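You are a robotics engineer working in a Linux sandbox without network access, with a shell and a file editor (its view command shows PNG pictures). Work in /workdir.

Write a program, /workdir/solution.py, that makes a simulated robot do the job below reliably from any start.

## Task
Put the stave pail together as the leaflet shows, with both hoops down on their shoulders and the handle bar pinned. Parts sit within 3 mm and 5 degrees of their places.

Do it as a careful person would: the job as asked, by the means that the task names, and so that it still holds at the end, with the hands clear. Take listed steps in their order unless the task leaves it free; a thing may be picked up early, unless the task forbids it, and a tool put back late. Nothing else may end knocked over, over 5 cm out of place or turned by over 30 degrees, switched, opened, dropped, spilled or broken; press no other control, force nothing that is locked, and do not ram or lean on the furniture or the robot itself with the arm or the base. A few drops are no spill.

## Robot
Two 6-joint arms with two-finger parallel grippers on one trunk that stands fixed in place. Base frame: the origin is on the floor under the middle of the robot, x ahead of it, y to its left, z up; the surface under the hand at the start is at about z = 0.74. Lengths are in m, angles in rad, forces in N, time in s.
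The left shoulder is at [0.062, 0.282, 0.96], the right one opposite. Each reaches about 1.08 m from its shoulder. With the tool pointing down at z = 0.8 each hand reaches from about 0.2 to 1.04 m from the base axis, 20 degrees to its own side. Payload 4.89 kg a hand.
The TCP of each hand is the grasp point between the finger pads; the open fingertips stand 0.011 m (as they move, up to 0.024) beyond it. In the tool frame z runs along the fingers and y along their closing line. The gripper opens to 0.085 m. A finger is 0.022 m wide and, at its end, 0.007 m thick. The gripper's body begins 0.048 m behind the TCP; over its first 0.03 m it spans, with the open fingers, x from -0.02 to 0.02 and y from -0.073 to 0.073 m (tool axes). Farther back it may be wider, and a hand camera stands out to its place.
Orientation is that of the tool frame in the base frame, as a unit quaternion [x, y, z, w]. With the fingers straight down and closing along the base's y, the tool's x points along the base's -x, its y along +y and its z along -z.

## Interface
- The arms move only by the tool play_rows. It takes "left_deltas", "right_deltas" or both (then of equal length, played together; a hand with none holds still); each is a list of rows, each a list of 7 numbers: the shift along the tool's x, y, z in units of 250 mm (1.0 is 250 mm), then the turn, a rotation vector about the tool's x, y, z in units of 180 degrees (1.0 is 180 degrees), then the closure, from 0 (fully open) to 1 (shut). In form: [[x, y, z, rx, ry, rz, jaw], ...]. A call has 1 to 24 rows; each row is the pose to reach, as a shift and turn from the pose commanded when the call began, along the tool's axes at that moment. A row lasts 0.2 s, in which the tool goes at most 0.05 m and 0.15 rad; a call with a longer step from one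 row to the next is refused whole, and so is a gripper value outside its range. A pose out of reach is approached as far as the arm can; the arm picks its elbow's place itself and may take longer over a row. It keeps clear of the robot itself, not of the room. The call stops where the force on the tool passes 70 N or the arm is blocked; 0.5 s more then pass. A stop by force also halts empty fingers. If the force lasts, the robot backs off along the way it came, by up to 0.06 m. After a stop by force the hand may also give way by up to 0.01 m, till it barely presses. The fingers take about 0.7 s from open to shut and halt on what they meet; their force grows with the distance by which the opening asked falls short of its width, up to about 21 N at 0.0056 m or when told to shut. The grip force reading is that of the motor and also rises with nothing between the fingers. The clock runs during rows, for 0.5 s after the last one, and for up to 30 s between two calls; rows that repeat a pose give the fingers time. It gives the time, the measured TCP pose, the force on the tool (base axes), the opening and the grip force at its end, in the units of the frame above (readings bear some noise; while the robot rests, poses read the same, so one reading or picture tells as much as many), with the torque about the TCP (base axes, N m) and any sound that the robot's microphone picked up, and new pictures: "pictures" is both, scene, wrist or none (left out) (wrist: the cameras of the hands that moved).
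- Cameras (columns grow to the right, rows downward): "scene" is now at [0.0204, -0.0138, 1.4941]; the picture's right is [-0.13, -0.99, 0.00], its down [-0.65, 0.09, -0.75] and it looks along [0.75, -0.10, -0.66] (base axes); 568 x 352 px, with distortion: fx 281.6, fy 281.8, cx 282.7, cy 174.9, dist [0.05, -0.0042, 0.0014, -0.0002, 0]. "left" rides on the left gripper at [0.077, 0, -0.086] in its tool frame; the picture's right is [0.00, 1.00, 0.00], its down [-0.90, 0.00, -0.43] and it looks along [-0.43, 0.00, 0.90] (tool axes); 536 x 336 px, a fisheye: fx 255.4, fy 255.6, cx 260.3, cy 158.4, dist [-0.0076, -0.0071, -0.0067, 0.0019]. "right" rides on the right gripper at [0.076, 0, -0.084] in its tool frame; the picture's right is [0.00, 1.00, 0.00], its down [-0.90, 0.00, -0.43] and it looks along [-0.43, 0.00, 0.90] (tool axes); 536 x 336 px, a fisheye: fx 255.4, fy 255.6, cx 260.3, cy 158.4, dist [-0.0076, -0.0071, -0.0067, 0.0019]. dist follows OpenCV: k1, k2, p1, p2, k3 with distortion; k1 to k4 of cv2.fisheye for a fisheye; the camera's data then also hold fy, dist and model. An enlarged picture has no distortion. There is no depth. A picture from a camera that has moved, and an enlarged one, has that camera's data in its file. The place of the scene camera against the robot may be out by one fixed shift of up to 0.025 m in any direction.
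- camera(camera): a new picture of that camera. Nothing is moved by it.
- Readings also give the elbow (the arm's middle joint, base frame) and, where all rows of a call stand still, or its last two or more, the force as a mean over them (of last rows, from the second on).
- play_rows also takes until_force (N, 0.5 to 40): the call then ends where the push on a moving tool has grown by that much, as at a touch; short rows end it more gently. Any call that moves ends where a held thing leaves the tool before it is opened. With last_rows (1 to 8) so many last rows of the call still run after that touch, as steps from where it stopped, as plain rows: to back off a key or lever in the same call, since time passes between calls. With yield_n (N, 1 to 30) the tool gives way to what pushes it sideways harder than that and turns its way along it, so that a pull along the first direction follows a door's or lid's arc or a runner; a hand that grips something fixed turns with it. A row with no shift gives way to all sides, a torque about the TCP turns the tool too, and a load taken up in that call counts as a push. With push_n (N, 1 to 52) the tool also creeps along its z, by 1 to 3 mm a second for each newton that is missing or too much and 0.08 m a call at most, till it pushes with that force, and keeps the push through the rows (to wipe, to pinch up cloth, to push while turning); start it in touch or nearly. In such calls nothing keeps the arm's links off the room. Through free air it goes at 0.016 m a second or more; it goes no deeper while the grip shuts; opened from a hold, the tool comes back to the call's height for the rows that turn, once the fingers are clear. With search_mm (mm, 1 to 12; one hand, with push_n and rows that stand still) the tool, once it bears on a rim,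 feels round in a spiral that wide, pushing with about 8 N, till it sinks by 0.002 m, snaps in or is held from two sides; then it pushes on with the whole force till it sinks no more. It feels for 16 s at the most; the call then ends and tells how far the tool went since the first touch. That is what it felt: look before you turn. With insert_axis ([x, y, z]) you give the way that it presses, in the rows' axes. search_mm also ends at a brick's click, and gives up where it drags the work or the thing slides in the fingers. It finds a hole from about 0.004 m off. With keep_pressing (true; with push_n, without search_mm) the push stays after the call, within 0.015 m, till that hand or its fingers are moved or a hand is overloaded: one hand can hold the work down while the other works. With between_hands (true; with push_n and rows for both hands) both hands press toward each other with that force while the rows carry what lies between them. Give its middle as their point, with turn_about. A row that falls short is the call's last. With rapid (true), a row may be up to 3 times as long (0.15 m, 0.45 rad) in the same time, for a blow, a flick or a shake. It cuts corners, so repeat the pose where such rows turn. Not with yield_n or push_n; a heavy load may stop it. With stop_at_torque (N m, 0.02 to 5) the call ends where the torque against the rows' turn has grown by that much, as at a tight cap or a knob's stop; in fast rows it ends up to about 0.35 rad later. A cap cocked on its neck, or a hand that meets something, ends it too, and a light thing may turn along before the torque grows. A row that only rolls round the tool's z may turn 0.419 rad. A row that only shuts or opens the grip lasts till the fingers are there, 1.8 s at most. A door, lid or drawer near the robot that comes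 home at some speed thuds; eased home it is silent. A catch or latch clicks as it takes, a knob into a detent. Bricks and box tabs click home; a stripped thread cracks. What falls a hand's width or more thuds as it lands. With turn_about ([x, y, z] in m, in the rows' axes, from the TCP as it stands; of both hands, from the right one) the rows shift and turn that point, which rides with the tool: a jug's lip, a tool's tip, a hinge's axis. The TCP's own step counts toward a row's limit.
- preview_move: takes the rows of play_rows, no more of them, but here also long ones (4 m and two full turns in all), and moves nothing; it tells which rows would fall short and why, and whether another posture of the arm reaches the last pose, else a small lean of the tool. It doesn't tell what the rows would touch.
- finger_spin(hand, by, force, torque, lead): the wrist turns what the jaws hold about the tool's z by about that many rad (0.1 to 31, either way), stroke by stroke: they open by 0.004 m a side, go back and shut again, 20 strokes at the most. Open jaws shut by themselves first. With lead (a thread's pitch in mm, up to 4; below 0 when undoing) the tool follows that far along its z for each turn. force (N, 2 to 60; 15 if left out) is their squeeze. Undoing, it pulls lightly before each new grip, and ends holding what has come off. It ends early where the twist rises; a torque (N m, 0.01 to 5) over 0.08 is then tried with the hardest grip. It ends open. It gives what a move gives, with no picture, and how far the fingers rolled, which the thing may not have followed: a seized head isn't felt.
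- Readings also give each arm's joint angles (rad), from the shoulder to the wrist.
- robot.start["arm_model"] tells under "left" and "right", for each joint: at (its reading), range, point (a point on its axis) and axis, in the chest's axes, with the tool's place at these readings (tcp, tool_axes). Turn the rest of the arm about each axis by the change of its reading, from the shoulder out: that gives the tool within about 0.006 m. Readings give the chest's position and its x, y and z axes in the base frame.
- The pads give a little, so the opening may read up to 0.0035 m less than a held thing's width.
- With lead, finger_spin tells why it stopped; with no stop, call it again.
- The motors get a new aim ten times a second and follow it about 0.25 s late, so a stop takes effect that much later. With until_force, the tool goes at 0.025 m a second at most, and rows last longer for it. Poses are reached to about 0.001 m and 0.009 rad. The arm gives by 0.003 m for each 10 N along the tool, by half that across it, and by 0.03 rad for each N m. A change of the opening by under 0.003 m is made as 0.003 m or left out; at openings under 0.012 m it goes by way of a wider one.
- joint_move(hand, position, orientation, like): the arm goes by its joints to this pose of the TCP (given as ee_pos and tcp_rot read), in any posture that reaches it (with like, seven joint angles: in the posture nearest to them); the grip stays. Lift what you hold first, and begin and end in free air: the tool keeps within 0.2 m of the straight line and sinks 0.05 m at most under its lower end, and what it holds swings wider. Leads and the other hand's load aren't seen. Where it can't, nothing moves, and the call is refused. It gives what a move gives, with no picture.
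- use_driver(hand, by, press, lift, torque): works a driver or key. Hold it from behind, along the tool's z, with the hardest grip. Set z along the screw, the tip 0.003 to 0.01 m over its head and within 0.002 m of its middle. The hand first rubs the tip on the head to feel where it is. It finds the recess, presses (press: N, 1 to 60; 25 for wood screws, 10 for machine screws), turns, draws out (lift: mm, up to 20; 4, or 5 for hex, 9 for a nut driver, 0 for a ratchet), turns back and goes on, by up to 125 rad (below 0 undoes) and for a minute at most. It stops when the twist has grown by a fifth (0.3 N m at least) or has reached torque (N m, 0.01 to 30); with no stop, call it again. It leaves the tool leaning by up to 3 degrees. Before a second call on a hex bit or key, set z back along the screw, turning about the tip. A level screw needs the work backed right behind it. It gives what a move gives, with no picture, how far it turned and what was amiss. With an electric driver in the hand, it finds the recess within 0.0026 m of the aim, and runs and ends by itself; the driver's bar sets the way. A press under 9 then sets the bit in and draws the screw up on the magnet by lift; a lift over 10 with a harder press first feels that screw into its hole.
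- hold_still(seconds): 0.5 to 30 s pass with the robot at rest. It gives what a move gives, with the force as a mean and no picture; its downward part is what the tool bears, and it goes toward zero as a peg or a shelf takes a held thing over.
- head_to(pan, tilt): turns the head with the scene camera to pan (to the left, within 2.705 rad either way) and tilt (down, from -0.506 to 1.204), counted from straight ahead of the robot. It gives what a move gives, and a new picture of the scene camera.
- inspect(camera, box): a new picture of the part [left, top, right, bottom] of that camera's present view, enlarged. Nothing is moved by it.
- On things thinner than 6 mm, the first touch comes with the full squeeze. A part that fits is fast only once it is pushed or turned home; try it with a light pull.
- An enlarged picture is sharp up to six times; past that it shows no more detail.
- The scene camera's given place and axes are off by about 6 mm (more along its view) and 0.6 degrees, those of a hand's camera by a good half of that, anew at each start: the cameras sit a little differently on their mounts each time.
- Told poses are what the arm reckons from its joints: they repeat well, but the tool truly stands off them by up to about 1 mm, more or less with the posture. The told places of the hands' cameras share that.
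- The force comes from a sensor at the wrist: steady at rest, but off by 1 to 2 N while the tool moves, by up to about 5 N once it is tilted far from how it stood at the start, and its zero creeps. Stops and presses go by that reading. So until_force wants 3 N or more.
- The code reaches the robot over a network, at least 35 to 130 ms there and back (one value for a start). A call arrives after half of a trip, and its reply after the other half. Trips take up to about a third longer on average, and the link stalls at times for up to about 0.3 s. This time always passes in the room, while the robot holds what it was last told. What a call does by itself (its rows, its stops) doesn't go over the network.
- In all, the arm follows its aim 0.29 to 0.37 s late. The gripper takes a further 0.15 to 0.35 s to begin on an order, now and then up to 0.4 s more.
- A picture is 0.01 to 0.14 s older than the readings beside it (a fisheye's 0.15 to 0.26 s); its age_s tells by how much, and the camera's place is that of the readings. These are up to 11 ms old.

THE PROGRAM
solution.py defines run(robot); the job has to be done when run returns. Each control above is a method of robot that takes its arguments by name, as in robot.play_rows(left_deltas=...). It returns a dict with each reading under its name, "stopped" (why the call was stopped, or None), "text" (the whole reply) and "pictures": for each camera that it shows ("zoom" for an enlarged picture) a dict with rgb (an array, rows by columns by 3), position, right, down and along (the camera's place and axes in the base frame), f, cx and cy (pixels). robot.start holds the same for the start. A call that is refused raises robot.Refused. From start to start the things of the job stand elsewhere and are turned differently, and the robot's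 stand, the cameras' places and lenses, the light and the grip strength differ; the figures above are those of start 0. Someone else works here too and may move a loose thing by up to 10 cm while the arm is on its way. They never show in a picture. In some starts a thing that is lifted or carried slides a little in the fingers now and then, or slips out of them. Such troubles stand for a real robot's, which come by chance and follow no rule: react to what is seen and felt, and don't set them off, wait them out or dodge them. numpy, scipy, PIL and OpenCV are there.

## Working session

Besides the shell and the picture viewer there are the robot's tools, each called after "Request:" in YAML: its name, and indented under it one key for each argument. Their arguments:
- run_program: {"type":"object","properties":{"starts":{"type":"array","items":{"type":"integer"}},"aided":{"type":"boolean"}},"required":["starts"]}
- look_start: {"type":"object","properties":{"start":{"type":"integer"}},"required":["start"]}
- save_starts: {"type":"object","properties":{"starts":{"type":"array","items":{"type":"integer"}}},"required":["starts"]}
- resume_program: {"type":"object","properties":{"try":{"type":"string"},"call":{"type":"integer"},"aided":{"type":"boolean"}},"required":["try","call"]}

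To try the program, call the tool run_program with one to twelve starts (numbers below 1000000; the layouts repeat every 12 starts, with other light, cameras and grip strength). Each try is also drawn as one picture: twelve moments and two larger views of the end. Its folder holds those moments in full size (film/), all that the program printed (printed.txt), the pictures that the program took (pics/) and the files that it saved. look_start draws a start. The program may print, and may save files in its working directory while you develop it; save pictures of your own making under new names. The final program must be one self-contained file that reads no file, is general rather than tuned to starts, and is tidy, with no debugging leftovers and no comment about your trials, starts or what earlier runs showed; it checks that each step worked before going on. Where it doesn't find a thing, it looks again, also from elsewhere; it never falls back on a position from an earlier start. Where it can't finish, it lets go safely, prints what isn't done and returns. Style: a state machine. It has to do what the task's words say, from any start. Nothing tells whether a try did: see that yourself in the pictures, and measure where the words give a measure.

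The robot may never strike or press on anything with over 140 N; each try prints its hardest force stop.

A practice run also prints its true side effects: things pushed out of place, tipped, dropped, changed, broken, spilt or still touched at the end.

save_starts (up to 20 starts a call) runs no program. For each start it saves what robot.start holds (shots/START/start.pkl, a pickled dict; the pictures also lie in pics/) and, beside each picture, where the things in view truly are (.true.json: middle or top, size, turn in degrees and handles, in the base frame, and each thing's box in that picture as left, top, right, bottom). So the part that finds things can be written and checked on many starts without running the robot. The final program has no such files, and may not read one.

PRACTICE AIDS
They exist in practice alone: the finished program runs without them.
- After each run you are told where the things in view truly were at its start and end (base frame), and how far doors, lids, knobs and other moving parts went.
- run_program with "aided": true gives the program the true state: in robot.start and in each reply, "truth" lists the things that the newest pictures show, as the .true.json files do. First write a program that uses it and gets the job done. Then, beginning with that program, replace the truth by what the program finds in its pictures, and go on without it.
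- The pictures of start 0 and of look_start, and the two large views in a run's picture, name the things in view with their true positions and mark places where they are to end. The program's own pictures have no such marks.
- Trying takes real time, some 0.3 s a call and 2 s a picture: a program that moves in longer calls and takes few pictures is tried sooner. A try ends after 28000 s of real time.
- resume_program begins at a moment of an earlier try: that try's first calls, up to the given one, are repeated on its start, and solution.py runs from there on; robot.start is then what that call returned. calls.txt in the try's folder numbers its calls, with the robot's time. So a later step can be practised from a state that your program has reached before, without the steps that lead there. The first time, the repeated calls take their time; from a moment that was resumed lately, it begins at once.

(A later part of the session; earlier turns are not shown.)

```bash
cd /workdir; cat src/a_geom.py src/b_camera.py src/c_shapes.py
```

```text
import functools
import itertools
import math

import cv2
import numpy as np
from scipy import ndimage, optimize
from scipy.sparse import csgraph
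from scipy.spatial import ConvexHull, cKDTree
from scipy.spatial.transform import Rotation

# ---------------------------------------------------------------- geometry

EX, EY, EZ = np.eye(3)
DOWN = np.diag([-1.0, 1.0, -1.0])


def unit(v):
    v = np.asarray(v, float)
    return v / (np.linalg.norm(v, axis=-1, keepdims=True) + 1e-12)


def rot(vec):
    return cv2.Rodrigues(np.asarray(vec, float).reshape(3, 1))[0]


def rotvec(R):
    return Rotation.from_matrix(R).as_rotvec()


def pose(p=(0, 0, 0), R=None):
    T = np.eye(4)
    T[:3, 3] = p
    if R is not None:
        T[:3, :3] = R
    return T


def turned(vec):
    return pose(R=rot(vec))


def inv(T):
    return pose(-T[:3, :3].T @ T[:3, 3], T[:3, :3].T)


def apply(T, pts):
    return pts @ T[:3, :3].T + T[:3, 3]


def shifted(T, d):
    return pose(T[:3, 3] + d, T[:3, :3])


def nudged(T, d):
    """T moved by the twist d (shift, then rotation vector) in its own axes."""
    return T @ pose(d[:3], rot(d[3:]))


def twist(A, B):
    D = inv(A) @ B
    return np.r_[D[:3, 3], rotvec(D[:3, :3])]


def gap(A, B):
    d = twist(A, B)
    return np.linalg.norm(d[:3]), np.linalg.norm(d[3:])


def between(A, B, t):
    return nudged(A, twist(A, B) * t)


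def frame(z, x):
    z = unit(z)
    x = unit(x - z * (x @ z))
    return np.column_stack([x, np.cross(z, x), z])


def heading(a):
    return np.array([math.cos(a), math.sin(a), 0.0])


def yaw_of(T):
    return math.atan2(T[1, 0], T[0, 0])


def tilt_of(T):
    return math.acos(np.clip(T[2, 2], -1, 1))


def wrap(a, period=2 * math.pi):
    return (a + period / 2) % period - period / 2


def axis_turns(axis, angles):
    return Rotation.from_rotvec(np.outer(angles, axis)).as_matrix()


# -------------------------------------------------------------- kinematics

class Kinematics:
    """Closed-form model of one arm; the right arm is the left one's mirror image."""

    JOINTS = [0, 1, 3, 4, 5, 6]

    def __init__(self, model, chest):
        point = np.array(model["point"])[self.JOINTS]
        axis = np.array(model["axis"])[self.JOINTS]
        side = axis[1]
        flat = lambda v: np.linalg.norm(v - side * (v @ side))
        self.chest = chest
        self.sign = math.copysign(1.0, point[0, 1])
        self.mirror = np.array([1.0, self.sign, 1.0])
        self.base = np.r_[point[0, :2], point[1, 2]] * self.mirror
        self.upper = flat(point[2] - point[1])
        self.fore = flat(point[3] - point[2])
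        self.offset = abs((point[4] - point[0]) @ side)
        self.knuckle = (point[5] - point[4]) @ axis[4] * self.sign
        self.hand = abs((np.array(model["tcp"]) - point[4]) @ axis[5])
        self.limits = np.array(model["range"])[self.JOINTS]

    def forward(self, q):
        """Tool poses and link points (shoulder, elbow, three wrist joints) for rows of joint angles."""
        q = np.atleast_2d(q)
        swing = axis_turns(EZ, -q[:, 0])
        ex, ey = swing[:, :, 0], swing[:, :, 1]
        up = lambda a: ex * np.sin(a)[:, None] + EZ * np.cos(a)[:, None]
        pitch = q[:, 1] + q[:, 2] - q[:, 3]
        R = swing @ axis_turns(EY, pitch) @ axis_turns(EX, q[:, 4] - math.pi / 2) @ axis_turns(EZ, q[:, 5]) @ DOWN
        elbow = self.base + self.upper * up(q[:, 1])
        wrist1 = elbow + self.fore * up(q[:, 1] + q[:, 2])
        wrist2 = wrist1 - self.offset * ey
        wrist3 = wrist2 + self.knuckle * up(pitch + math.pi / 2)
        T = np.tile(np.eye(4), (len(q), 1, 1))
        T[:, :3, 3] = (wrist3 + self.hand * R[:, :, 2]) * self.mirror
        T[:, :3, :3] = R * np.outer(self.mirror, self.mirror)
        links = np.stack([np.broadcast_to(self.base, elbow.shape), elbow, wrist1, wrist2, wrist3], 1)
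        return self.chest @ T, apply(self.chest, links * self.mirror)

    def inverse(self, T):
        """Joint angles for tool poses, and for each whether it is comfortably within reach."""
        T = inv(self.chest) @ np.reshape(T, (-1, 4, 4))
        R = T[:, :3, :3] * np.outer(self.mirror, self.mirror)
        w = T[:, :3, 3] * self.mirror - self.hand * R[:, :, 2] - self.base
        rho = np.maximum(np.hypot(w[:, 0], w[:, 1]), self.offset + 1e-6)
        psi = np.arctan2(w[:, 1], w[:, 0]) + np.arcsin(self.offset / rho)
        local = axis_turns(EZ, -psi) @ R
        z = local[:, :, 2]
        q5 = np.arccos(np.clip(-z[:, 1], -1, 1))
        pitch = np.arctan2(-z[:, 0], -z[:, 2])
        roll = axis_turns(EX, math.pi / 2 - q5) @ axis_turns(EY, -pitch) @ local @ DOWN
        out = np.sqrt(rho ** 2 - self.offset ** 2) - self.knuckle * np.cos(pitch)
        up = w[:, 2] + self.knuckle * np.sin(pitch)
        bend = (out ** 2 + up ** 2 - self.upper ** 2 - self.fore ** 2) / (2 * self.upper * self.fore)
        q3 = np.arccos(np.clip(bend, -1, 1))
        q2 = np.arctan2(out, up) - np.arctan2(self.fore * np.sin(q3), self.upper + self.fore * np.cos(q3))
        q = np.column_stack([-psi, q2, q3, q2 + q3 - pitch, q5, np.arctan2(roll[:, 1, 0], roll[:, 0, 0])])
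        ok = np.all((q > self.limits[:, 0] + 0.06) & (q < self.limits[:, 1] - 0.06), 1)
        return q, ok & (q3 > 0.25) & (np.sin(q5) > 0.3)
from a_geom import *  # dev

# ----------------------------------------------------------------- cameras

TABLE_COLOUR = np.array([100.0, 122.0, 106.0])


class View:
    """One picture with its lens and place, and the robot's own parts that may show in it."""

    def __init__(self, picture, mount, hands=(), balls=()):
        self.rgb = picture["rgb"]
        self.told = pose(picture["position"], tidy(np.array([picture[k] for k in ("right", "down", "along")]).T))
        self.focal = np.array([picture["f"], picture.get("fy", picture["f"])])
        self.centre = np.array([picture["cx"], picture["cy"]]) - 0.5
        self.model = picture.get("model")
        self.dist = picture.get("dist")
        self.mount = mount
        self.jitter = Correction(0.0007, 0.001)
        self.hands, self.balls = hands, balls
        self.size = np.array(self.rgb.shape[1::-1])
        self.cache = {}

    @property
    def pose(self):
        return self.told @ self.mount.T @ self.jitter.T

    def pixels(self, c):
        """Pixels of points given in the camera's own axes."""
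        if self.model == "fisheye":
            r = np.hypot(c[..., 0], c[..., 1]) + 1e-9
            t = np.arctan2(r, c[..., 2])
            k, s = self.dist, np.minimum(t * t, 1.6)
            scale = t * (1 + s * (k[0] + s * (k[1] + s * (k[2] + s * k[3])))) / r
            return c[..., :2] * scale[..., None] * self.focal + self.centre
        n = c[..., :2] / np.maximum(c[..., 2:], 1e-3)
        if self.model == "radial":
            k, x, y = self.dist, n[..., 0], n[..., 1]
            s = np.minimum(x * x + y * y, 4)
            g = 1 + s * (k[0] + s * (k[1] + s * k[4]))
            n = np.stack([x * g + 2 * k[2] * x * y + k[3] * (s + 2 * x * x),
                          y * g + k[2] * (s + 2 * y * y) + 2 * k[3] * x * y], -1)
        return n * self.focal + self.centre

    def project(self, pts):
        return self.pixels(apply(inv(self.pose), pts))

    def rays(self, px):
        n = (np.asarray(px, float) - self.centre) / self.focal
        if self.model == "fisheye":
            r = np.linalg.norm(n, axis=-1) + 1e-9
            t, k = r, self.dist
            for _ in range(4):
                s = np.minimum(t * t, 1.6)
                t = r / (1 + s * (k[0] + s * (k[1] + s * (k[2] + s * k[3]))))
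            c = np.concatenate([n * (np.sin(t) / r)[..., None], np.cos(t)[..., None]], -1)
        else:
            c = np.concatenate([n, np.ones_like(n[..., :1])], -1)
            for _ in range(5 if self.model else 0):
                c[..., :2] += (px - self.pixels(c)) / self.focal
        return unit(c) @ self.pose[:3, :3].T

    def on_plane(self, px, z):
        d, o = self.rays(px), self.pose[:3, 3]
        return o + d * ((z - o[2]) / np.minimum(d[..., 2], -1e-3))[..., None]

    def inside(self, px, margin=0):
        return np.all((px >= margin) & (px <= self.size - 1 - margin), -1)


def tidy(R):
    u, _, vt = np.linalg.svd(R)
    return u @ vt


class Correction:
    """A small unknown error in a camera's told place, and how large it is likely to be."""

    def __init__(self, shift, turn):
        self.T = np.eye(4)
        self.spread = (shift,) * 3 + (turn,) * 3


class Mount(Correction):
    """What all pictures of one camera share."""

    def __init__(self, shift, turn):
        super().__init__(shift, turn)
        self.table_colour = TABLE_COLOUR


def sample(image, px, mode=cv2.INTER_LINEAR, outside=0):
    flat = np.asarray(px, np.float32).reshape(-1, 2)
    padded = np.zeros((-(-max(len(flat), 1) // 512) * 512, 2), np.float32)
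    padded[:len(flat)] = flat
    out = cv2.remap(image, padded.reshape(-1, 512, 2), None, mode, borderValue=(outside,) * 4)
    return out.reshape((-1,) + image.shape[2:])[:len(flat)].reshape(px.shape[:-1] + image.shape[2:])
from b_camera import *  # dev

# ------------------------------------------------------- shapes of the parts

MM = 0.001
FACETS = 12
FACET = 2 * math.pi / FACETS
APOTHEM = 64.0 * MM                                  # pail's axis to a seated stave's inner face
STAVE_RADII = np.array([80.0, 77.3, 74.5]) * MM      # outer face: foot, middle and top section
SHOULDERS = np.array([42.0, 88.0]) * MM
STAVE_LENGTH = {"short": 120 * MM, "long": 178 * MM}
EYE_Z, EYE = 157 * MM, 15.2 * MM                     # the square hole of a long stave
RIM_FOOT, FLOOR, PLATE_EDGE, PLATE_TOP, RIM_TOP = np.array([4.0, 14.0, 24.0, 26.3, 27.9]) * MM
PLATE_FLAT, PLATE, RIM = np.array([61.9, 63.7, 82.6]) * MM
HOOPS = {"wide": [80.1 * MM, 24 * MM], "narrow": [77.7 * MM, 15 * MM]}     # outer radius, height
HOOP_WALL = 1.3 * MM
BAR_SIDE, BAR_END, BAR_NECK, BAR_HOLE = np.array([14.0, 97.3, -82.2, 81.2]) * MM
PIN_SHAFT, PIN_HEAD, PIN_R, PIN_HEAD_R = np.array([27.0, 26.0, 2.9, 6.8]) * MM
RACK = np.array([92.6, 59.2, 9, 19.5, 52.75, 27.75, 3.5]) * MM
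BLOCK = np.array([20.2, 22.0]) * MM
LEAFLET = np.array([420, 148.5, 261, 200]) * MM


class Shape:
    """A solid made of convex pieces: edge samples for fitting, planes for hiding, points for clearance."""

    def __init__(self, pieces, step=4 * MM, edges=True):
        self.pieces = [np.asarray(p, float) for p in pieces]
        hulls = [ConvexHull(p) for p in self.pieces]
        planes = [np.unique(np.round(h.equations, 6), axis=0) for h in hulls]
        most = max(len(p) for p in planes)
        self.planes = np.array([np.vstack([p] + [p[:1]] * (most - len(p))) for p in planes])
        corners = np.vstack(self.pieces)
        self.low, self.high = corners.min(0), corners.max(0)
        self.middle = (self.low + self.high) / 2
        self.radius = np.linalg.norm(corners - self.middle, axis=1).max()
        self.edges = np.zeros((0, 13))
        skin = []
        for i, hull in enumerate(hulls):
            skin.append(hull_skin(hull, step))
            if edges:
                rows = hull_edges(hull, step)
                buried = np.delete(self.depths(rows[:, :3]), i, 1) < 0.2 * MM
                self.edges = np.vstack([self.edges, rows[~buried.any(1)]])
        skin = np.vstack(skin)
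        self.skin = thinned(skin, 0.7 * step)
        self.sparse = thinned(skin, 7 * MM)

    def depths(self, pts):
        """For each point and piece, how far outside it the point lies (negative inside)."""
        flat = self.planes.reshape(-1, 4)
        return (pts @ flat[:, :3].T + flat[:, 3]).reshape(len(pts), *self.planes.shape[:2]).max(2)

    def hides(self, eye, pts, grow):
        """Whether the solid, grown by `grow`, lies between the eye and each point."""
        flat = self.planes.reshape(-1, 4)
        start = flat[:, :3] @ eye + flat[:, 3] - grow
        rate = (pts - eye) @ flat[:, :3].T
        t = -start / np.where(np.abs(rate) < 1e-9, 1e-9, rate)
        size = (len(pts),) + self.planes.shape[:2]
        enter = np.where(rate < 0, t, 0.0).reshape(size).max(2)
        leave = np.where(rate >= 0, t, 1.0).reshape(size).min(2)
        return (enter < np.minimum(leave, 1.0)).any(1)

    def add_line(self, a, b, n1, n2, crease=0.0, step=4 * MM):
        self.edges = np.vstack([self.edges, edge_rows(np.array(a, float), np.array(b, float), n1, n2, crease, step)])

    def add_circle(self, centre, radius, up, out, crease=0.0, count=72):
        """An edge round z whose faces look along z by `up` and away from the axis by `out`."""
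        a = (np.arange(count) + 0.5) * 2 * math.pi / count
        r = np.column_stack([np.cos(a), np.sin(a), 0 * a])
        rows = np.column_stack([centre + radius * r, np.cross(EZ, r), 0 * r + up * EZ, out * r, 0 * a + crease])
        self.edges = np.vstack([self.edges, rows])


def thinned(pts, step):
    return pts[np.unique(np.round(pts / step), axis=0, return_index=True)[1]]


def edge_rows(a, b, n1, n2, crease, step):
    """Samples along an edge: point, direction, both faces' normals, weight where it is no outline."""
    count = max(1, round(np.linalg.norm(b - a) / step))
    t = (np.arange(count)[:, None] + 0.5) / count
    return np.hstack([a + t * (b - a), np.tile(np.r_[unit(b - a), n1, n2, crease], (count, 1))])


def hull_edges(hull, step):
    rows = []
    for i, (corners, others) in enumerate(zip(hull.simplices, hull.neighbors)):
        for k, j in enumerate(others):
            n1, n2 = hull.equations[i, :3], hull.equations[j, :3]
            a, b = hull.points[np.delete(corners, k)]
            if j > i and n1 @ n2 < 0.9998 and np.linalg.norm(a - b) > 0.6 * step:
                rows.append(edge_rows(a, b, n1, n2, 0.0, step))
    return np.vstack(rows + [np.zeros((0, 13))])


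def hull_skin(hull, step):
    pts = [hull.points]
    for a, b, c in hull.points[hull.simplices]:
        n = int(max(np.linalg.norm(b - a), np.linalg.norm(c - a), np.linalg.norm(c - b)) / (0.7 * step)) + 1
        u, v = np.nonzero(np.add.outer(np.arange(n + 1), np.arange(n + 1)) <= n)
        pts.append(a + np.outer(u / n, b - a) + np.outer(v / n, c - a))
    return np.vstack(pts)


def cuboid(x, y, z):
    return np.array([[a, b, c] for a in x for b in y for c in z], float)


def layers(*rings):
    """Corners of a convex piece from (outline in x and y, z) pairs."""
    return np.vstack([np.column_stack([ring, np.full(len(ring), z)]) for ring, z in rings])


def polygon(radius, count, turn=0.0):
    a = turn + np.arange(count) * 2 * math.pi / count
    return radius * np.column_stack([np.cos(a), np.sin(a)])


def ring_pieces(outer, inner, z0, z1, count=18):
    o, i = polygon(outer, count), polygon(inner, count)
    quads = [np.array([o[k - 1], o[k], i[k], i[k - 1]]) for k in range(count)]
    return [layers((q, z0), (q, z1)) for q in quads]


def stave_outline(radius, inset=0.0, seam=0.2 * MM):
    half = FACET / 2
    side = seam + inset
    a = np.linspace(-1, 1, 5) * (half - side / radius)
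    arc = np.column_stack([np.sin(a), np.cos(a)]) * (radius - inset) - [0, APOTHEM]
    x = (APOTHEM + inset / 2) * math.tan(half) - side
    return np.vstack([arc, [[x, inset / 2], [-x, inset / 2]]])


def stave_shape(kind):
    """x across, y from the inner face outward, z from the foot up."""
    top = STAVE_LENGTH[kind]
    foot, waist, neck = (stave_outline(r) for r in STAVE_RADII)
    shape = Shape([layers((stave_outline(STAVE_RADII[0], 1.6 * MM), 0), (foot, 2 * MM), (foot, SHOULDERS[0])),
                   layers((waist, SHOULDERS[0]), (waist, SHOULDERS[1])),
                   layers((neck, SHOULDERS[1]), (neck, top - 4.5 * MM), (stave_outline(STAVE_RADII[2], 2 * MM), top))])
    e = shape.edges
    step = (np.abs(e[:, 2, None] - SHOULDERS).min(1) < 0.1 * MM) & (e[:, 1] > 8 * MM)
    e[step, 12] = 1.0
    if kind == "long":
        h = EYE / 2
        for y, n in ((0.0, -EY), (STAVE_RADII[2] - APOTHEM - 0.3 * MM, EY)):
            for s in (-1, 1):
                shape.add_line((s * h, y, EYE_Z - h), (s * h, y, EYE_Z + h), n, n, 1.0, 3 * MM)
                shape.add_line((-h, y, EYE_Z + s * h), (h, y, EYE_Z + s * h), n, n, 1.0, 3 * MM)
    return shape


def bottom_shape():
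    corner = 1 / math.cos(FACET / 2)
    plate, top = polygon(PLATE * corner, FACETS, FACET / 2), polygon(PLATE_FLAT * corner, FACETS, FACET / 2)
    disc = polygon(RIM - MM, 18)
    core = layers((plate, FLOOR), (plate, PLATE_EDGE), (top, PLATE_TOP))
    shape = Shape([core, layers((0.9 * disc, 0), (disc, RIM_FOOT), (disc, FLOOR))]
                  + ring_pieces(RIM, RIM - HOOP_WALL, RIM_FOOT, RIM_TOP), edges=False)
    rows = hull_edges(ConvexHull(core), 5 * MM)
    rows = rows[np.abs(rows[:, 5]) < 0.1]
    rows[:, 12] = 0.5
    shape.edges = rows
    shape.add_circle(RIM_TOP * EZ, RIM, 1, 1, count=96)
    shape.add_circle(RIM_FOOT * EZ, RIM, -1, 1, count=96)
    return shape


def hoop_shape(kind):
    radius, height = HOOPS[kind]
    shape = Shape(ring_pieces(radius, radius - HOOP_WALL, 0, height), edges=False)
    for z, up in ((height, 1), (0, -1)):
        shape.add_circle(z * EZ, radius, up, 1)
        shape.add_circle(z * EZ, radius - HOOP_WALL, up, -1)
    return shape


def bar_shape():
    """x from the head to the tip, z along the pin's hole."""
    h = BAR_SIDE / 2
    shaft = np.vstack([cuboid((BAR_NECK, BAR_END - 4.5 * MM), (-h, h), (-h, h)),
                       cuboid((BAR_END,), (-4.2 * MM, 4.2 * MM), (-4.2 * MM, 4.2 * MM))])
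    shape = Shape([cuboid((-BAR_END, BAR_NECK), (-15 * MM, 15 * MM), (-h, h)), shaft])
    for up in (-1, 1):
        shape.add_circle(np.array([BAR_HOLE, 0, up * h]), 3.6 * MM, up, 0, 1.0, 12)
    return shape


def pin_shape():
    """z from the tip to the head."""
    disc = lambda r: polygon(r, 16)
    top = PIN_SHAFT + PIN_HEAD
    return Shape([layers((disc(1.9 * MM), 0), (disc(PIN_R), 4 * MM), (disc(PIN_R), PIN_SHAFT)),
                  layers((disc(PIN_HEAD_R), PIN_SHAFT), (disc(PIN_HEAD_R), top - 2.5 * MM), (disc(4.7 * MM), top))],
                 step=2 * MM)


def rack_shape():
    length, width, floor, top, outer, inner, rail = RACK
    x = (-length, length)
    rails = [cuboid(x, (y - rail, y + rail), (floor, top)) for y in (-outer, -inner, inner, outer)]
    return Shape([cuboid(x, (-width, width), (0, floor))] + rails, step=5 * MM)


def leaflet_shape():
    """x from the front edge to the back; only the printed sheet has edges."""
    width, depth, height, foot = LEAFLET
    corners = [np.array([x, y, z]) for x, z in ((0, 0.003), (depth, height)) for y in (-width / 2, width / 2)]
    shape = Shape([corners + [c + [0.004, 0, -0.003] for c in corners] + list(cuboid((foot,), (-width / 2, width / 2), (0,)))],
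                  step=7 * MM, edges=False)
    face = unit([-height, 0, depth])
    for i, j in ((0, 1), (1, 3), (3, 2), (2, 0)):
        shape.add_line(corners[i], corners[j], face, -face - np.cross(face, unit(corners[j] - corners[i])) * 0.1, 1.0, 8 * MM)
    return shape


def part_shapes():
    shapes = {kind: stave_shape(kind) for kind in STAVE_LENGTH}
    shapes.update({kind: hoop_shape(kind) for kind in HOOPS})
    block = Shape([cuboid((-BLOCK[0], BLOCK[0]), (-BLOCK[0], BLOCK[0]), (0, BLOCK[1]))])
    shapes.update(bottom=bottom_shape(), bar=bar_shape(), pin=pin_shape(), rack=rack_shape(), block=block,
                  leaflet=leaflet_shape())
    return shapes


SHAPES = part_shapes()


class Thing:
    def __init__(self, kind, T, shape=None):
        self.kind, self.T, self.shape = kind, T, shape or SHAPES[kind]
        self.score = self.visible = 0.0

    @property
    def middle(self):
        return apply(self.T, self.shape.middle)

    @property
    def skin(self):
        return apply(self.T, self.shape.skin)

    def at(self, T):
        return Thing(self.kind, T, self.shape)


# -------------------------------------------------------- shape of the robot

OPEN = 85 * MM


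def fingertip(width):
    """How far the fingertips stand beyond the TCP at this opening."""
    return math.sqrt((57.5 * MM) ** 2 - (min(width, OPEN) / 2 - 5.5 * MM) ** 2) - 33 * MM


def gripper_boxes(width):
    """Rows of (x0, x1, y0, y1, z0, z1) in the tool frame, for y >= 0; the pad comes first."""
    h, tip = width / 2 / MM, fingertip(width) / MM
    return MM * np.array([
        (-11, 11, h, h + 7, tip - 38, tip),
        (-7.5, 7.5, h + 6, h + 13.5, tip - 40, tip - 5),
        (-13.5, 13.5, h + 1, h + 18, tip - 50, tip - 38),
        (-14, 14, h + 1, h + 31, tip - 60, tip - 44),
        (-19.5, 19.5, h / 2, h + 14, -90, tip - 56),
        (-14, 14, h, min(h + 41, 75), tip - 76, tip - 58),
        (-14, 14, 0, 62 + 0.3 * h, -100, tip - 74),
        (-19.5, 19.5, 0, 42, -100, -48),
        (-40, 40, 0, 42, -205, -88),
        (-57, -35, 0, 17, -127, -78),
        (35, 103, 0, 17, -130, -78)])


def gripper_corners(width, grow=0.0):
    """The corners of the gripper's boxes, both halves."""
    boxes = gripper_boxes(width) + grow * np.array([-1, 1] * 3)
    half = np.stack([boxes[:, [x, y, z]] for x in (0, 1) for y in (2, 3) for z in (4, 5)], 1)
    return np.vstack([half, half * [1, -1, 1]])


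@functools.lru_cache(maxsize=None)
def gripper_skin(millimetres):
    hulls = [ConvexHull(corners) for corners in gripper_corners(millimetres * MM)]
    return thinned(np.vstack([hull_skin(hull, 7 * MM) for hull in hulls]), 4 * MM)


def gripper_gaps(local, width):
    """Distances from points in the tool frame to the gripper, negative inside it."""
    boxes = gripper_boxes(width)
    p = np.stack([local[..., 0], np.abs(local[..., 1]), local[..., 2]], -1)[..., None, :]
    d = np.maximum(boxes[:, 0::2] - p, p - boxes[:, 1::2])
    return (np.sqrt((np.maximum(d, 0) ** 2).sum(-1)) + np.minimum(d.max(-1), 0)).min(-1)


TRUNK, TRUNK_RADIUS = np.outer(np.arange(0.6, 1.6, 0.12), EZ), 0.15
BALL_RADII = np.array([0.065] * 6 + [0.068] * 2 + [0.048] * 7 + [0.058] * 5)


def arm_balls(links):
    """Centres of the balls that cover an arm, for rows of link points."""
    shoulder, elbow, first, second, third = np.moveaxis(links, -2, 0)
    inward = second - first
    row = lambda a, b, ts: [a + t * (b - a) for t in ts]
    return np.stack(row(shoulder + inward, elbow + inward, np.linspace(0, 1, 6)) + [elbow + inward / 2]
                    + row(elbow, first, np.arange(8) / 8) + row(first, second, (0, 0.5))
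                    + row(second, third, (0, 0.5, 1)), -2)
```

```bash
cd /workdir; cat src/d_fit.py src/e_motion.py
```

```text
from c_shapes import *  # dev

# ------------------------------------------------------------------ colours

WOOD, PINE, RED, TABLE = range(4)


def ramp(v, low, high):
    return np.clip((v - low) / (high - low), 0, 1)


def cached(function):
    def lookup(view):
        if function.__name__ not in view.cache:
            view.cache[function.__name__] = function(view)
        return view.cache[function.__name__]
    return lookup


def balanced(view):
    """The picture's red, green and blue with colour cast and brightness set by the green of the table."""
    rgb = cv2.GaussianBlur(view.rgb.astype(np.float32), (0, 0), 0.7)
    if "gain" not in view.cache:
        thin = rgb[::3, ::3].reshape(-1, 3) + 6
        r, g, b = np.log(thin).T
        green = (r - g < 0.08) & (g > b) & (g > 4.1) & (2 * g - r - b > 0.13)
        if green.mean() > 0.08:
            view.mount.table_colour = np.median(thin[green], 0) - 6
        view.cache["gain"] = (TABLE_COLOUR / view.mount.table_colour).astype(np.float32)
    return cv2.split(rgb * view.cache["gain"])


@cached
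def colours(view):
    """Per pixel, from 0 to 255: any wood, pale wood, red, table."""
    r, g, b = balanced(view)
    wood = ramp((r - b) / (r + b + 20), 0.09, 0.17) * ramp((r - g) / (r + g + 20), -0.01, 0.02)
    hue = (g - b) / np.maximum(r - b, 8)
    pine = wood * ramp(hue - 0.001 * (np.clip(r, 110, 215) - 200), 0.52, 0.58)
    red = ramp((r - g) / (r + g + 20), 0.14, 0.2) * ramp(hue, 0.27, 0.2)
    table = ramp((g - r) / (r + g + 20), 0.01, 0.04) * ramp((g - b) / (g + b + 20), -0.005, 0.02)
    return (255 * cv2.merge([wood, pine, red, table])).astype(np.uint8)


@cached
def contrast(view):
    """Channels, in sixteenths, in which a part's edge stands out and a shadow's edge hardly does."""
    r, g, b = balanced(view)
    return (16 * cv2.merge([0.13 * (r + g + b), r - g, 0.8 * (g - b)])).astype(np.int16)


@cached
def unmasked(view):
    """255 where the camera sees past the robot itself and inside its image circle."""
    mask = np.full(view.rgb.shape[:2], 255, np.uint8)
    if view.model == "fisheye":
        lit = (cv2.blur(view.rgb, (3, 3)).max(2) > 14).astype(np.uint8)
        v, u = np.indices(mask.shape)
        rim = np.hypot(u - view.centre[0], v - view.centre[1]) > 0.9 * view.focal[0]
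        mask[rim & (cv2.erode(lit, np.ones((7, 7))) == 0)] = 0
    eye, along = view.pose[:3, 3], view.pose[:3, 2]
    solids = [apply(tool, corners) for tool, width in view.hands for corners in gripper_corners(width, 0.7 * MM)]
    for centre, radius in view.balls:
        solids.append(centre + polygon(radius, 12) @ frame(centre - eye, view.pose[:3, 0])[:, :2].T)
    for corners in solids:
        if (unit(corners - eye) @ along).min() > 0.15:
            paint(mask, view, corners, 0)
    return mask


def paint(image, view, corners, value):
    px = np.clip(view.project(corners), -4000, 4000)
    cv2.fillConvexPoly(image, cv2.convexHull(np.round(px * 8).astype(np.int32)), value, shift=3)


def silhouette(view, things):
    mask = np.zeros(view.rgb.shape[:2], np.uint8)
    for thing in things:
        for piece in thing.shape.pieces:
            paint(mask, view, apply(thing.T, piece), 1)
    return mask


# -------------------------------------------------------------- edge fitting

def hidden_by(things, eye, pts, grow=0.7 * MM):
    hidden = np.zeros(len(pts), bool)
    if len(things) and len(pts):
        sight = unit(pts - eye)
        to = np.array([t.middle for t in things]) - eye
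        miss = (to * to).sum(1) - (sight @ to.T) ** 2
        near = miss < np.array([t.shape.radius + grow for t in things]) ** 2
        for k in np.nonzero(near.any(0))[0]:
            rows = np.nonzero(near[:, k] & ~hidden)[0]
            back = inv(things[k].T)
            hidden[rows] = things[k].shape.hides(apply(back, eye), apply(back, pts[rows]), grow)
    return hidden


class Outline:
    """The edge samples of a thing that one view can see."""

    def __init__(self, thing, view, others):
        self.thing, self.view = thing, view
        eye = view.pose[:3, 3]
        local = apply(inv(thing.T), eye)
        e = thing.shape.edges
        sight = unit(local - e[:, :3])
        a, b = (e[:, 6:9] * sight).sum(1), (e[:, 9:12] * sight).sum(1)
        rim = a * b < 0
        keep = rim | ((e[:, 12] > 0) & (np.maximum(a, b) > 0.2))
        keep &= np.abs((e[:, 3:6] * sight).sum(1)) < 0.97
        e, rim, sight = e[keep], rim[keep], sight[keep]
        world = apply(thing.T, e[:, :3])
        px = view.project(world)
        rows = np.nonzero(view.inside(px, 4) & ((world - eye) @ view.pose[:3, 2] > 0.03))[0]
        if len(rows):
            rows = rows[sample(unmasked(view), px[rows]) > 250]
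            rows = rows[~thing.shape.hides(local, e[rows, :3] + 2 * MM * sight[rows], -0.3 * MM)]
            rows = rows[~hidden_by(others, eye, world[rows] + 1.5 * MM * unit(eye - world[rows]))]
        self.edges, self.rim = e[rows], rim[rows]
        self.weight = np.where(self.rim, 1.0, self.edges[:, 12])
        self.scale = np.linalg.norm(thing.middle - eye) / view.focal[0]

    def __len__(self):
        return len(self.edges)

    def locate(self):
        """Pixels, outward normals and the normal shift in pixels per metre in the camera's axes."""
        to_camera = inv(self.view.pose) @ self.thing.T
        R = to_camera[:3, :3]
        c = apply(to_camera, self.edges[:, :3])
        px = self.view.pixels(c[:, None] + 1e-4 * np.vstack([np.zeros(3), np.eye(3)]))
        slope = (px[:, 1:] - px[:, :1]) * 1e4
        along = unit(np.einsum("nk,nkj->nj", self.edges[:, 3:6] @ R.T, slope))
        normal = along[:, ::-1] * [1, -1]
        rate = np.einsum("nkj,nj->nk", slope, normal)
        sign = np.where((rate * ((self.edges[:, 6:9] + self.edges[:, 9:12]) @ R.T)).sum(1) < 0, -1.0, 1.0)[:, None]
        return c, px[:, 0], normal * sign, rate * sign

    def search(self, reach):
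        """Look along each sample's normal for the picture's edge: offset in pixels and how clear it is."""
        c, px, normal, rate = self.locate()
        n = int(np.clip(math.ceil(reach / self.scale), 2, 30))
        line = px[:, None] + np.arange(-n - 2, n + 3)[None, :, None] * normal[:, None]
        side = normal[:, None, ::-1] * [1.0, -1.0]
        image = contrast(self.view)
        profile = (sample(image, line + side) + sample(image, line - side)).astype(np.float32) / 16
        strength = np.linalg.norm(profile[:, 2:] - profile[:, :-2], axis=2) / 4
        free = sample(unmasked(self.view), line) > 250
        strength *= free[:, 2:] & free[:, :-2]
        mid, before, after = strength[:, 1:-1], strength[:, :-2], strength[:, 2:]
        steps = np.arange(-n, n + 1)
        own = sample(colours(self.view), line[:, 2:-2] - 2.5 * normal[:, None]) / 255
        plausible = np.where(self.rim[:, None], 1 - 0.85 * own[..., TABLE], 1.0)
        merit = np.sqrt(mid) * plausible * ((mid >= before) & (mid > after)) * np.exp(-0.6 * (steps / n) ** 2)
        best = merit.argmax(1)
        rows = np.arange(len(px))
        m, lo, hi = mid[rows, best], before[rows, best], after[rows, best]
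        offset = steps[best] + np.clip(0.5 * (lo - hi) / np.minimum(lo - 2 * m + hi, -1e-6), -0.5, 0.5)
        clear = ramp(m, 1.0, 5.0) * plausible[rows, best] * (merit[rows, best] > 0)
        return c, rate, offset, clear

    def equations(self, reach, pivot):
        """Weighted rows for the thing's twist about the pivot and for the camera's twist."""
        c, rate, offset, clear = self.search(reach)
        seen = inv(self.view.pose) @ pivot
        local = rate @ seen[:3, :3]
        J = np.hstack([local, np.cross(apply(inv(seen), c), local), -rate, -np.cross(c, rate)])
        noise = math.hypot(0.7, 0.25 * MM / self.scale)
        return J, offset, 0.25 * clear * self.weight / noise ** 2, max(reach / self.scale / 2.5, 0.8)

    def support(self):
        """Per sample, from 0 to 1: whether the picture has an edge where the model has it."""
        tolerance = max(0.9, 0.6 * MM / self.scale)
        _, _, offset, clear = self.search(2.5 * tolerance * self.scale)
        return clear * np.exp(-0.5 * (offset / tolerance) ** 2)


def outlines(thing, views, others=()):
    others = [o for o in others if o is not thing]
    corners = apply(thing.T, thing.shape.sparse[::8])
    found = [Outline(thing, view, others) for view in views if view.inside(view.project(corners)).any()]
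    return [o for o in found if len(o) >= 4]


def judge(thing, seen):
    """Share of the visible edges that the pictures bear out."""
    thing.visible = sum(o.weight.sum() for o in seen)
    thing.score = sum(o.support() @ o.weight for o in seen) / (thing.visible + 10)
    return thing.score


FREE = (0.02, 0.02, 0.02, 0.3, 0.3, 0.3)
FLAT = (0.02, 0.02, 0.001, 0.003, 0.003, 0.3)
COARSE, FINE = (8, 5, 3, 2, 1.2), (3, 2, 1.2, 1.0)


class Unknown:
    """The pose of things that move as one: how far it may be off about a pivot, by default in base axes."""

    def __init__(self, things, spread=FREE, pivot=None):
        self.things, self.spread = things, spread
        self.start = self.pivot = pose(things[0].middle) if pivot is None else pivot

    def move(self, d):
        motion = nudged(self.pivot, d) @ inv(self.pivot)
        self.pivot = motion @ self.pivot
        for thing in self.things:
            thing.T = motion @ thing.T


def adjust(unknowns, views, others=(), reaches=COARSE, camera=None):
    """Move things onto their edges in the views. `camera` names a correction of the views to find with them."""
    owner = {thing: i for i, unknown in enumerate(unknowns) for thing in unknown.things}
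    solids = list(owner) + [o for o in others if o not in owner]
    fixes = list(dict.fromkeys(getattr(v, camera) for v in views)) if camera else []
    prior = 1 / np.concatenate([item.spread for item in unknowns + fixes] + [(1e-9,) * 6]) ** 2
    seen = {}
    for k, reach in enumerate(reaches):
        if k % 2 == 0:
            seen = {thing: outlines(thing, views, solids) for thing in owner}
        blocks = []
        for thing, i in owner.items():
            for o in seen[thing]:
                j = len(unknowns) + (fixes.index(getattr(o.view, camera)) if camera else 0)
                blocks.append((np.r_[6 * i:6 * i + 6, 6 * j:6 * j + 6],) + o.equations(reach * MM, unknowns[i].pivot))
        pull = [twist(u.pivot, u.start) for u in unknowns] + [twist(f.T, np.eye(4)) for f in fixes]
        d = robust_step(blocks, prior, np.concatenate(pull + [np.zeros(6)])).reshape(-1, 6)
        for unknown, step in zip(unknowns, d):
            unknown.move(step)
        for fix, step in zip(fixes, d[len(unknowns):]):
            fix.T = nudged(fix.T, step)
    return [judge(thing, seen[thing]) for thing in owner]


def robust_step(blocks, prior, pull):
    """One least-squares step in which outlying edges fade out."""
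    d = np.zeros(len(prior))
    for _ in range(4):
        H, g = np.diag(prior), prior * pull
        for columns, J, offset, weight, band in blocks:
            weighted = J.T * (weight / (1 + ((offset - J @ d[columns]) / band) ** 2) ** 2)
            H[np.ix_(columns, columns)] += weighted @ J
            g[columns] += weighted @ offset
        d = np.linalg.solve(H, g)
    return d


def fit(thing, views, others=(), reaches=COARSE, spread=FREE, pivot=None):
    return adjust([Unknown([thing], spread, pivot)], views, others, reaches)[0]
from d_fit import *  # dev

# ---------------------------------------------------------------- the robot

class Trouble(Exception):
    """A step did not go as planned; looking again may mend it."""


class Arm:
    def __init__(self, side, start):
        chest = pose(start["chest position"], tidy(np.array(start["chest axes"]).T))
        self.side = side
        self.kin = Kinematics(start["arm_model"][side], chest)
        self.base = apply(chest, self.kin.base * self.kin.mirror)
        self.opening = OPEN
        self.load = self.grip = self.grasp = None
        self.read(start)

    def read(self, reply):
        value = lambda name: np.array(reply[self.side + "_" + name], float)
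        self.T = pose(value("ee_pos"), Rotation.from_quat(value("tcp_rot")).as_matrix())
        self.width, self.force = float(value("gripper_width")), value("force")
        self.balls = arm_balls(self.kin.forward(value("joint angles")[Kinematics.JOINTS])[1])[0]
        if self.load:
            self.load.T = self.T @ self.grip

    def reaches(self, poses):
        return self.kin.inverse(poses)[1].all()

    def joints(self, T):
        return self.kin.inverse(T)[0][0]

    def holding(self, T):
        """The tool pose that brings the load to T."""
        return T @ inv(self.grip)


class Rig:
    """The robot's controls in terms of poses in the base frame."""

    def __init__(self, robot):
        self.robot = robot
        self.arms = [Arm(side, robot.start) for side in ("left", "right")]
        self.mounts = {"left": Mount(0.004, 0.007), "right": Mount(0.004, 0.007), "scene": Mount(0.02, 0.012)}
        self.lenses = {name: self.view(name, robot.start["pictures"][name]) for name in self.mounts}
        self.lens_poses = {arm.side: inv(arm.T) @ self.lenses[arm.side].told for arm in self.arms}

    def other(self, arm):
        return self.arms[1 - self.arms.index(arm)]

    def absorb(self, reply):
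        for arm in self.arms:
            arm.read(reply)
        return reply["stopped"]

    def play(self, arm, poses, **options):
        """Run through the poses and come to rest on the last. Gives the reason of a stop, or None."""
        poses = list(poses) + [poses[-1]]
        for k in range(0, len(poses), 24):
            rows = [[*(d[:3] / 0.25), *(d[3:] / math.pi), 1 - arm.opening / OPEN]
                    for d in (twist(arm.T, T) for T in poses[k:k + 24])]
            try:
                reply = self.robot.play_rows(**{arm.side + "_deltas": np.array(rows).tolist()}, **options)
            except self.robot.Refused as refusal:
                raise Trouble(f"a move was refused: {refusal}")
            if self.absorb(reply):
                return reply["stopped"]
        return None

    def run(self, arm, poses):
        stop = self.play(arm, poses)
        if stop:
            raise Trouble(stop)

    def slide(self, arm, *goals, step=0.02):
        """Straight lines through free air."""
        self.run(arm, straight([arm.T, *goals], step))

    def feel(self, arm, *goals, force=4.0, step=0.005):
        """Straight lines that end at a touch. Tells whether there was one."""
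        stop = self.play(arm, straight([arm.T, *goals], step), until_force=force)
        if stop and "as much as was asked" not in stop:
            raise Trouble(stop)
        return bool(stop)

    def set_jaws(self, arm, opening):
        arm.opening = min(opening, OPEN)
        self.play(arm, [arm.T])

    def aim_head(self, target):
        x, y, z = target - self.lenses["scene"].pose[:3, 3]
        reply = self.robot.head_to(pan=math.atan2(y, x), tilt=min(math.atan2(-z, math.hypot(x, y)), 1.2))
        self.absorb(reply)
        return self.picture("scene")

    def view(self, camera, picture):
        return View(picture, self.mounts[camera], [(arm.T, arm.width) for arm in self.arms],
                    [ball for arm in self.arms for ball in zip(arm.balls, 1.15 * BALL_RADII)])

    def picture(self, camera):
        self.lenses[camera] = self.view(camera, self.robot.camera(camera=camera)["pictures"][camera])
        return self.lenses[camera]

    def lens(self, camera):
        """The camera as it now stands, without a new picture."""
        lens = self.lenses[camera]
        for arm in self.arms:
            if arm.side == camera:
                lens.told = arm.T @ self.lens_poses[camera]
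        return lens

    def zoom(self, camera, points, margin=0.012):
        """An enlarged picture of what lies round the points: a list of one view, or of none if they are out of sight."""
        lens = self.lens(camera)
        px = lens.project(points)
        px = px[lens.inside(px) & ((points - lens.pose[:3, 3]) @ lens.pose[:3, 2] > 0)]
        if len(px) < max(1, len(points) // 5):
            return []
        border = margin * lens.focal[0] / np.linalg.norm(points.mean(0) - lens.pose[:3, 3])
        low, high = px.min(0) - border, px.max(0) + border
        half = np.minimum(np.maximum((high - low) / 2, max(high - low) / 3.2), lens.size / 2 - 1)
        half = np.maximum(half, 30)
        centre = np.clip((low + high) / 2, half, lens.size - 1 - half)
        box = np.r_[centre - half, centre + half].round().astype(int).tolist()
        view = self.view(camera, self.robot.inspect(camera=camera, box=box)["pictures"]["zoom"])
        if "gain" in lens.cache:
            view.cache["gain"] = lens.cache["gain"]
        return [view]


def straight(poses, step):
    rows = []
    for A, B in zip(poses, poses[1:]):
        shift, turn = gap(A, B)
        n = max(1, math.ceil(max(shift / step, turn / min(0.12, 6 * step))))
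        rows += [between(A, B, k / n) for k in range(1, n + 1)]
    return rows


# ------------------------------------------------------- clearance and routes

class World:
    """What is known of the table and of all that is on it."""

    def __init__(self):
        self.table_z = 0.74
        self.table = np.array([[0.45, -0.5], [1.1, 0.65]])
        self.things = []
        self.clutter = np.zeros((0, 3))

    def room_gaps(self, pts):
        """Distances to the table top and to the walls behind the table and to its right."""
        return np.minimum(pts[..., 2] - self.table_z,
                          np.minimum(self.table[1, 0] - pts[..., 0], pts[..., 1] - self.table[0, 1]) + 0.05)

    def of_kind(self, *kinds):
        return [t for t in self.things if t.kind in kinds]


MARGIN = 0.025


class Space:
    """The clearance of an arm among the things. `beside` is the other arm, where it is to count."""

    def __init__(self, world, skip=(), beside=None):
        self.world = world
        clouds = [t.skin for t in world.things if t not in skip] + [world.clutter, TRUNK]
        self.balls, self.radii = TRUNK, np.full(len(TRUNK), TRUNK_RADIUS)
        if beside:
            clouds.append(apply(beside.T, gripper_skin(round(beside.width / MM))))
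            self.balls, self.radii = np.vstack([TRUNK, beside.balls]), np.r_[self.radii, BALL_RADII]
        self.points = np.vstack(clouds)
        self.tree = cKDTree(self.points, balanced_tree=False, compact_nodes=False)

    def near(self, pts, cap):
        return np.minimum(self.tree.query(pts, distance_upper_bound=cap)[0], cap)

    def load_gap(self, shape, T, cap=MARGIN):
        return self.near(apply(T, shape.sparse), cap).min()

    def hand_gap(self, T, width, cap=MARGIN):
        """The gripper against the things."""
        local = apply(inv(T), self.points)
        local = local[(local[:, 2] < 0.025 + cap) & (np.abs(local[:, 1]) < 0.075 + cap)
                      & (np.abs(local[:, 0] - 0.023) < 0.08 + cap) & (local[:, 2] > -0.205 - cap)]
        slim = (local[:, 2] > cap - 0.075) & (np.abs(local[:, 0]) > 0.02 + cap)
        return gripper_gaps(local[~slim], width).min(initial=cap)

    def arm_gaps(self, kin, q, width, cap=MARGIN):
        """For rows of joint angles: the links against everything, and the gripper against the robot."""
        T, links = kin.forward(q)
        balls = arm_balls(links)
        gaps = np.minimum(self.near(balls, cap + 0.07), self.world.room_gaps(balls)) - BALL_RADII
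        foreign = np.linalg.norm(balls[:, 1:, None] - self.balls, axis=3) - BALL_RADII[1:, None] - self.radii
        robot = np.concatenate([balls[:, :13], np.broadcast_to(self.balls, (len(T),) + self.balls.shape)], 1)
        hand = gripper_gaps((robot - T[:, None, :3, 3]) @ T[:, :3, :3], width) - np.r_[BALL_RADII[:13], self.radii]
        return np.minimum(np.minimum(gaps.min(1), foreign.min((1, 2))), np.minimum(hand.min(1), cap))

    def gaps(self, kin, q, width, carried=None):
        """For rows of joint angles: the least clearance of all, and the height of the lowest point over the table."""
        T = kin.forward(q)[0]
        place = lambda pts: pts @ T[:, :3, :3].transpose(0, 2, 1) + T[:, None, :3, 3]
        corners = gripper_corners(width)
        body = place(corners.reshape(-1, 3))
        gaps = self.arm_gaps(kin, q, width)
        if carried is not None:
            load = place(carried)
            body = np.concatenate([body, load], 1)
            robot = np.linalg.norm(load[:, ::10, None] - self.balls, axis=3) - self.radii
            gaps = np.minimum(gaps, np.minimum(self.near(load, MARGIN).min(1), robot.min((1, 2))))
        gaps = np.minimum(gaps, self.world.room_gaps(body).min(1))
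        radii = np.linalg.norm(corners[:, -1] - corners[:, 0], axis=1) / 2
        rough = (self.near(place(corners.mean(1)), MARGIN + radii.max()) - radii).min(1)
        for k in np.nonzero(rough < gaps)[0]:
            gaps[k] = min(gaps[k], self.hand_gap(T[k], width))
        return gaps, body[..., 2].min(1) - self.world.table_z


class Route:
    """A way for one arm through free air, made of straight pieces in joint space."""

    CRUISE = 0.15

    def __init__(self, space, arm, goal):
        self.space, self.arm, self.kin = space, arm, arm.kin
        self.width = arm.width if arm.load else max(arm.width, arm.opening)
        self.carried = apply(arm.grip, arm.load.shape.sparse) if arm.load else None
        self.ends = np.array([arm.T, goal])
        self.joints = self.kin.inverse(self.ends)[0]
        self.end_gaps, self.end_heights = space.gaps(self.kin, self.joints, self.width, self.carried)

    def piece(self, a, b, fineness=0.015):
        T = self.kin.forward(np.linspace(a, b, 7))[0]
        length = sum(max(shift + 0.15 * turn, 0.3 * turn) for shift, turn in map(gap, T, T[1:]))
        return np.linspace(a, b, max(2, math.ceil(length / fineness) + 1))

    def clear(self, q, high, widening):
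        """Whether the rows keep the margin; near its ends the way may be as tight and as low as they are."""
        gaps, heights = self.space.gaps(self.kin, q, self.width, self.carried)
        away = self.kin.forward(q)[0][:, None, :3, 3] - self.ends[:, :3, 3]
        eased = np.minimum(self.end_gaps, np.maximum(self.end_gaps - 3 * MM, 0.6 * self.end_gaps)) - 0.5 * MM
        need = np.minimum((eased + widening * np.linalg.norm(away, axis=2)).min(1), MARGIN - MM)
        floor = (self.end_heights - 0.02 + 1.2 * np.linalg.norm(away[..., :2], axis=2)).min(1)
        return (gaps >= need) & ((heights >= np.minimum(floor, self.CRUISE)) | (not high))

    def waypoints(self, count):
        """The two ends, raised and drawn-in poses near them, and random postures between those."""
        raised = [shifted(T, up * EZ + back * unit((self.arm.base - T[:3, 3]) * [1, 1, 0]))
                  for T in self.ends for up in (0.06, 0.12, 0.2) for back in (0, 0.06, 0.15)]
        raised += [shifted(T, up * EZ + 0.025 * heading(a)) for T in self.ends for up in (0.05, 0.14) for a in range(6)]
        q, ok = self.kin.inverse(raised)
        pool = np.vstack([self.joints, q[ok], self.kin.inverse(home_pose(self.arm))[0]])
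        random = np.random.default_rng(count)
        a, b = pool[random.integers(len(pool), size=(2, count))]
        mixed = a + random.random((count, 6)) * (b - a) + random.normal(0, 0.15, (count, 6))
        back, ok = self.kin.inverse(self.kin.forward(mixed)[0])
        return np.vstack([pool, mixed[ok & (np.abs(back - mixed).max(1) < 0.01)]])

    def search(self, count, patience, *rules):
        q = self.waypoints(count)
        q = q[self.clear(q, *rules) | (np.arange(len(q)) < 2)]
        cost = np.linalg.norm((q[:, None] - q) * [3, 3, 2.5, 1.3, 1.3, 1], axis=2) + 0.25
        known = set()
        while len(known) < patience:
            before = csgraph.dijkstra(cost, indices=1, return_predecessors=True)[1]
            if before[0] < 0:
                break
            path = [0]
            while path[-1] != 1:
                path.append(before[path[-1]])
            for a, b in zip(path, path[1:]):
                if (a, b) not in known:
                    known.add((a, b))
                    rows = self.piece(q[a], q[b])
                    if not (self.clear(rows[1::4], *rules).all() and self.clear(rows, *rules).all()):
                        cost[a, b] = cost[b, a] = 0
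                        break
            else:
                return q[path]
        return None

    def rows(self):
        for attempt in ((10, 40, True, 0.08), (20, 60, False, 0.03), (120, 250, False, 0.01)):
            path = self.search(*attempt)
            if path is not None:
                break
        else:
            raise Trouble(f"the {self.arm.side} arm finds no free way")
        rows = []
        for a, b in zip(path, path[1:]):
            q = self.piece(a, b)
            T = self.kin.forward(q)[0]
            gaps = self.space.gaps(self.kin, q, self.width, self.carried)[0]
            steps = np.array(list(map(gap, T, T[1:])))
            pace = np.clip(np.minimum(gaps[1:], gaps[:-1]) / MARGIN, 0.4, 1)
            time = np.r_[0, np.cumsum(np.maximum(steps[:, 0] / 0.042, steps[:, 1] / 0.13) / pace)]
            marks = np.linspace(0, time[-1], math.ceil(time[-1]) + 1)[1:]
            rows += list(self.kin.forward(a + np.outer(np.interp(marks, time, np.linspace(0, 1, len(q))), b - a))[0])
        return rows[:-1] + [self.ends[1]]


def home_pose(arm):
    """Drawn back and aside, so that the camera sees the middle of the table beside the fingers."""
    return pose([0.46, 0.43 * arm.kin.sign, 1.15], rot(0.3 * arm.kin.sign * EZ) @ rot(-0.2 * EY) @ DOWN)
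```

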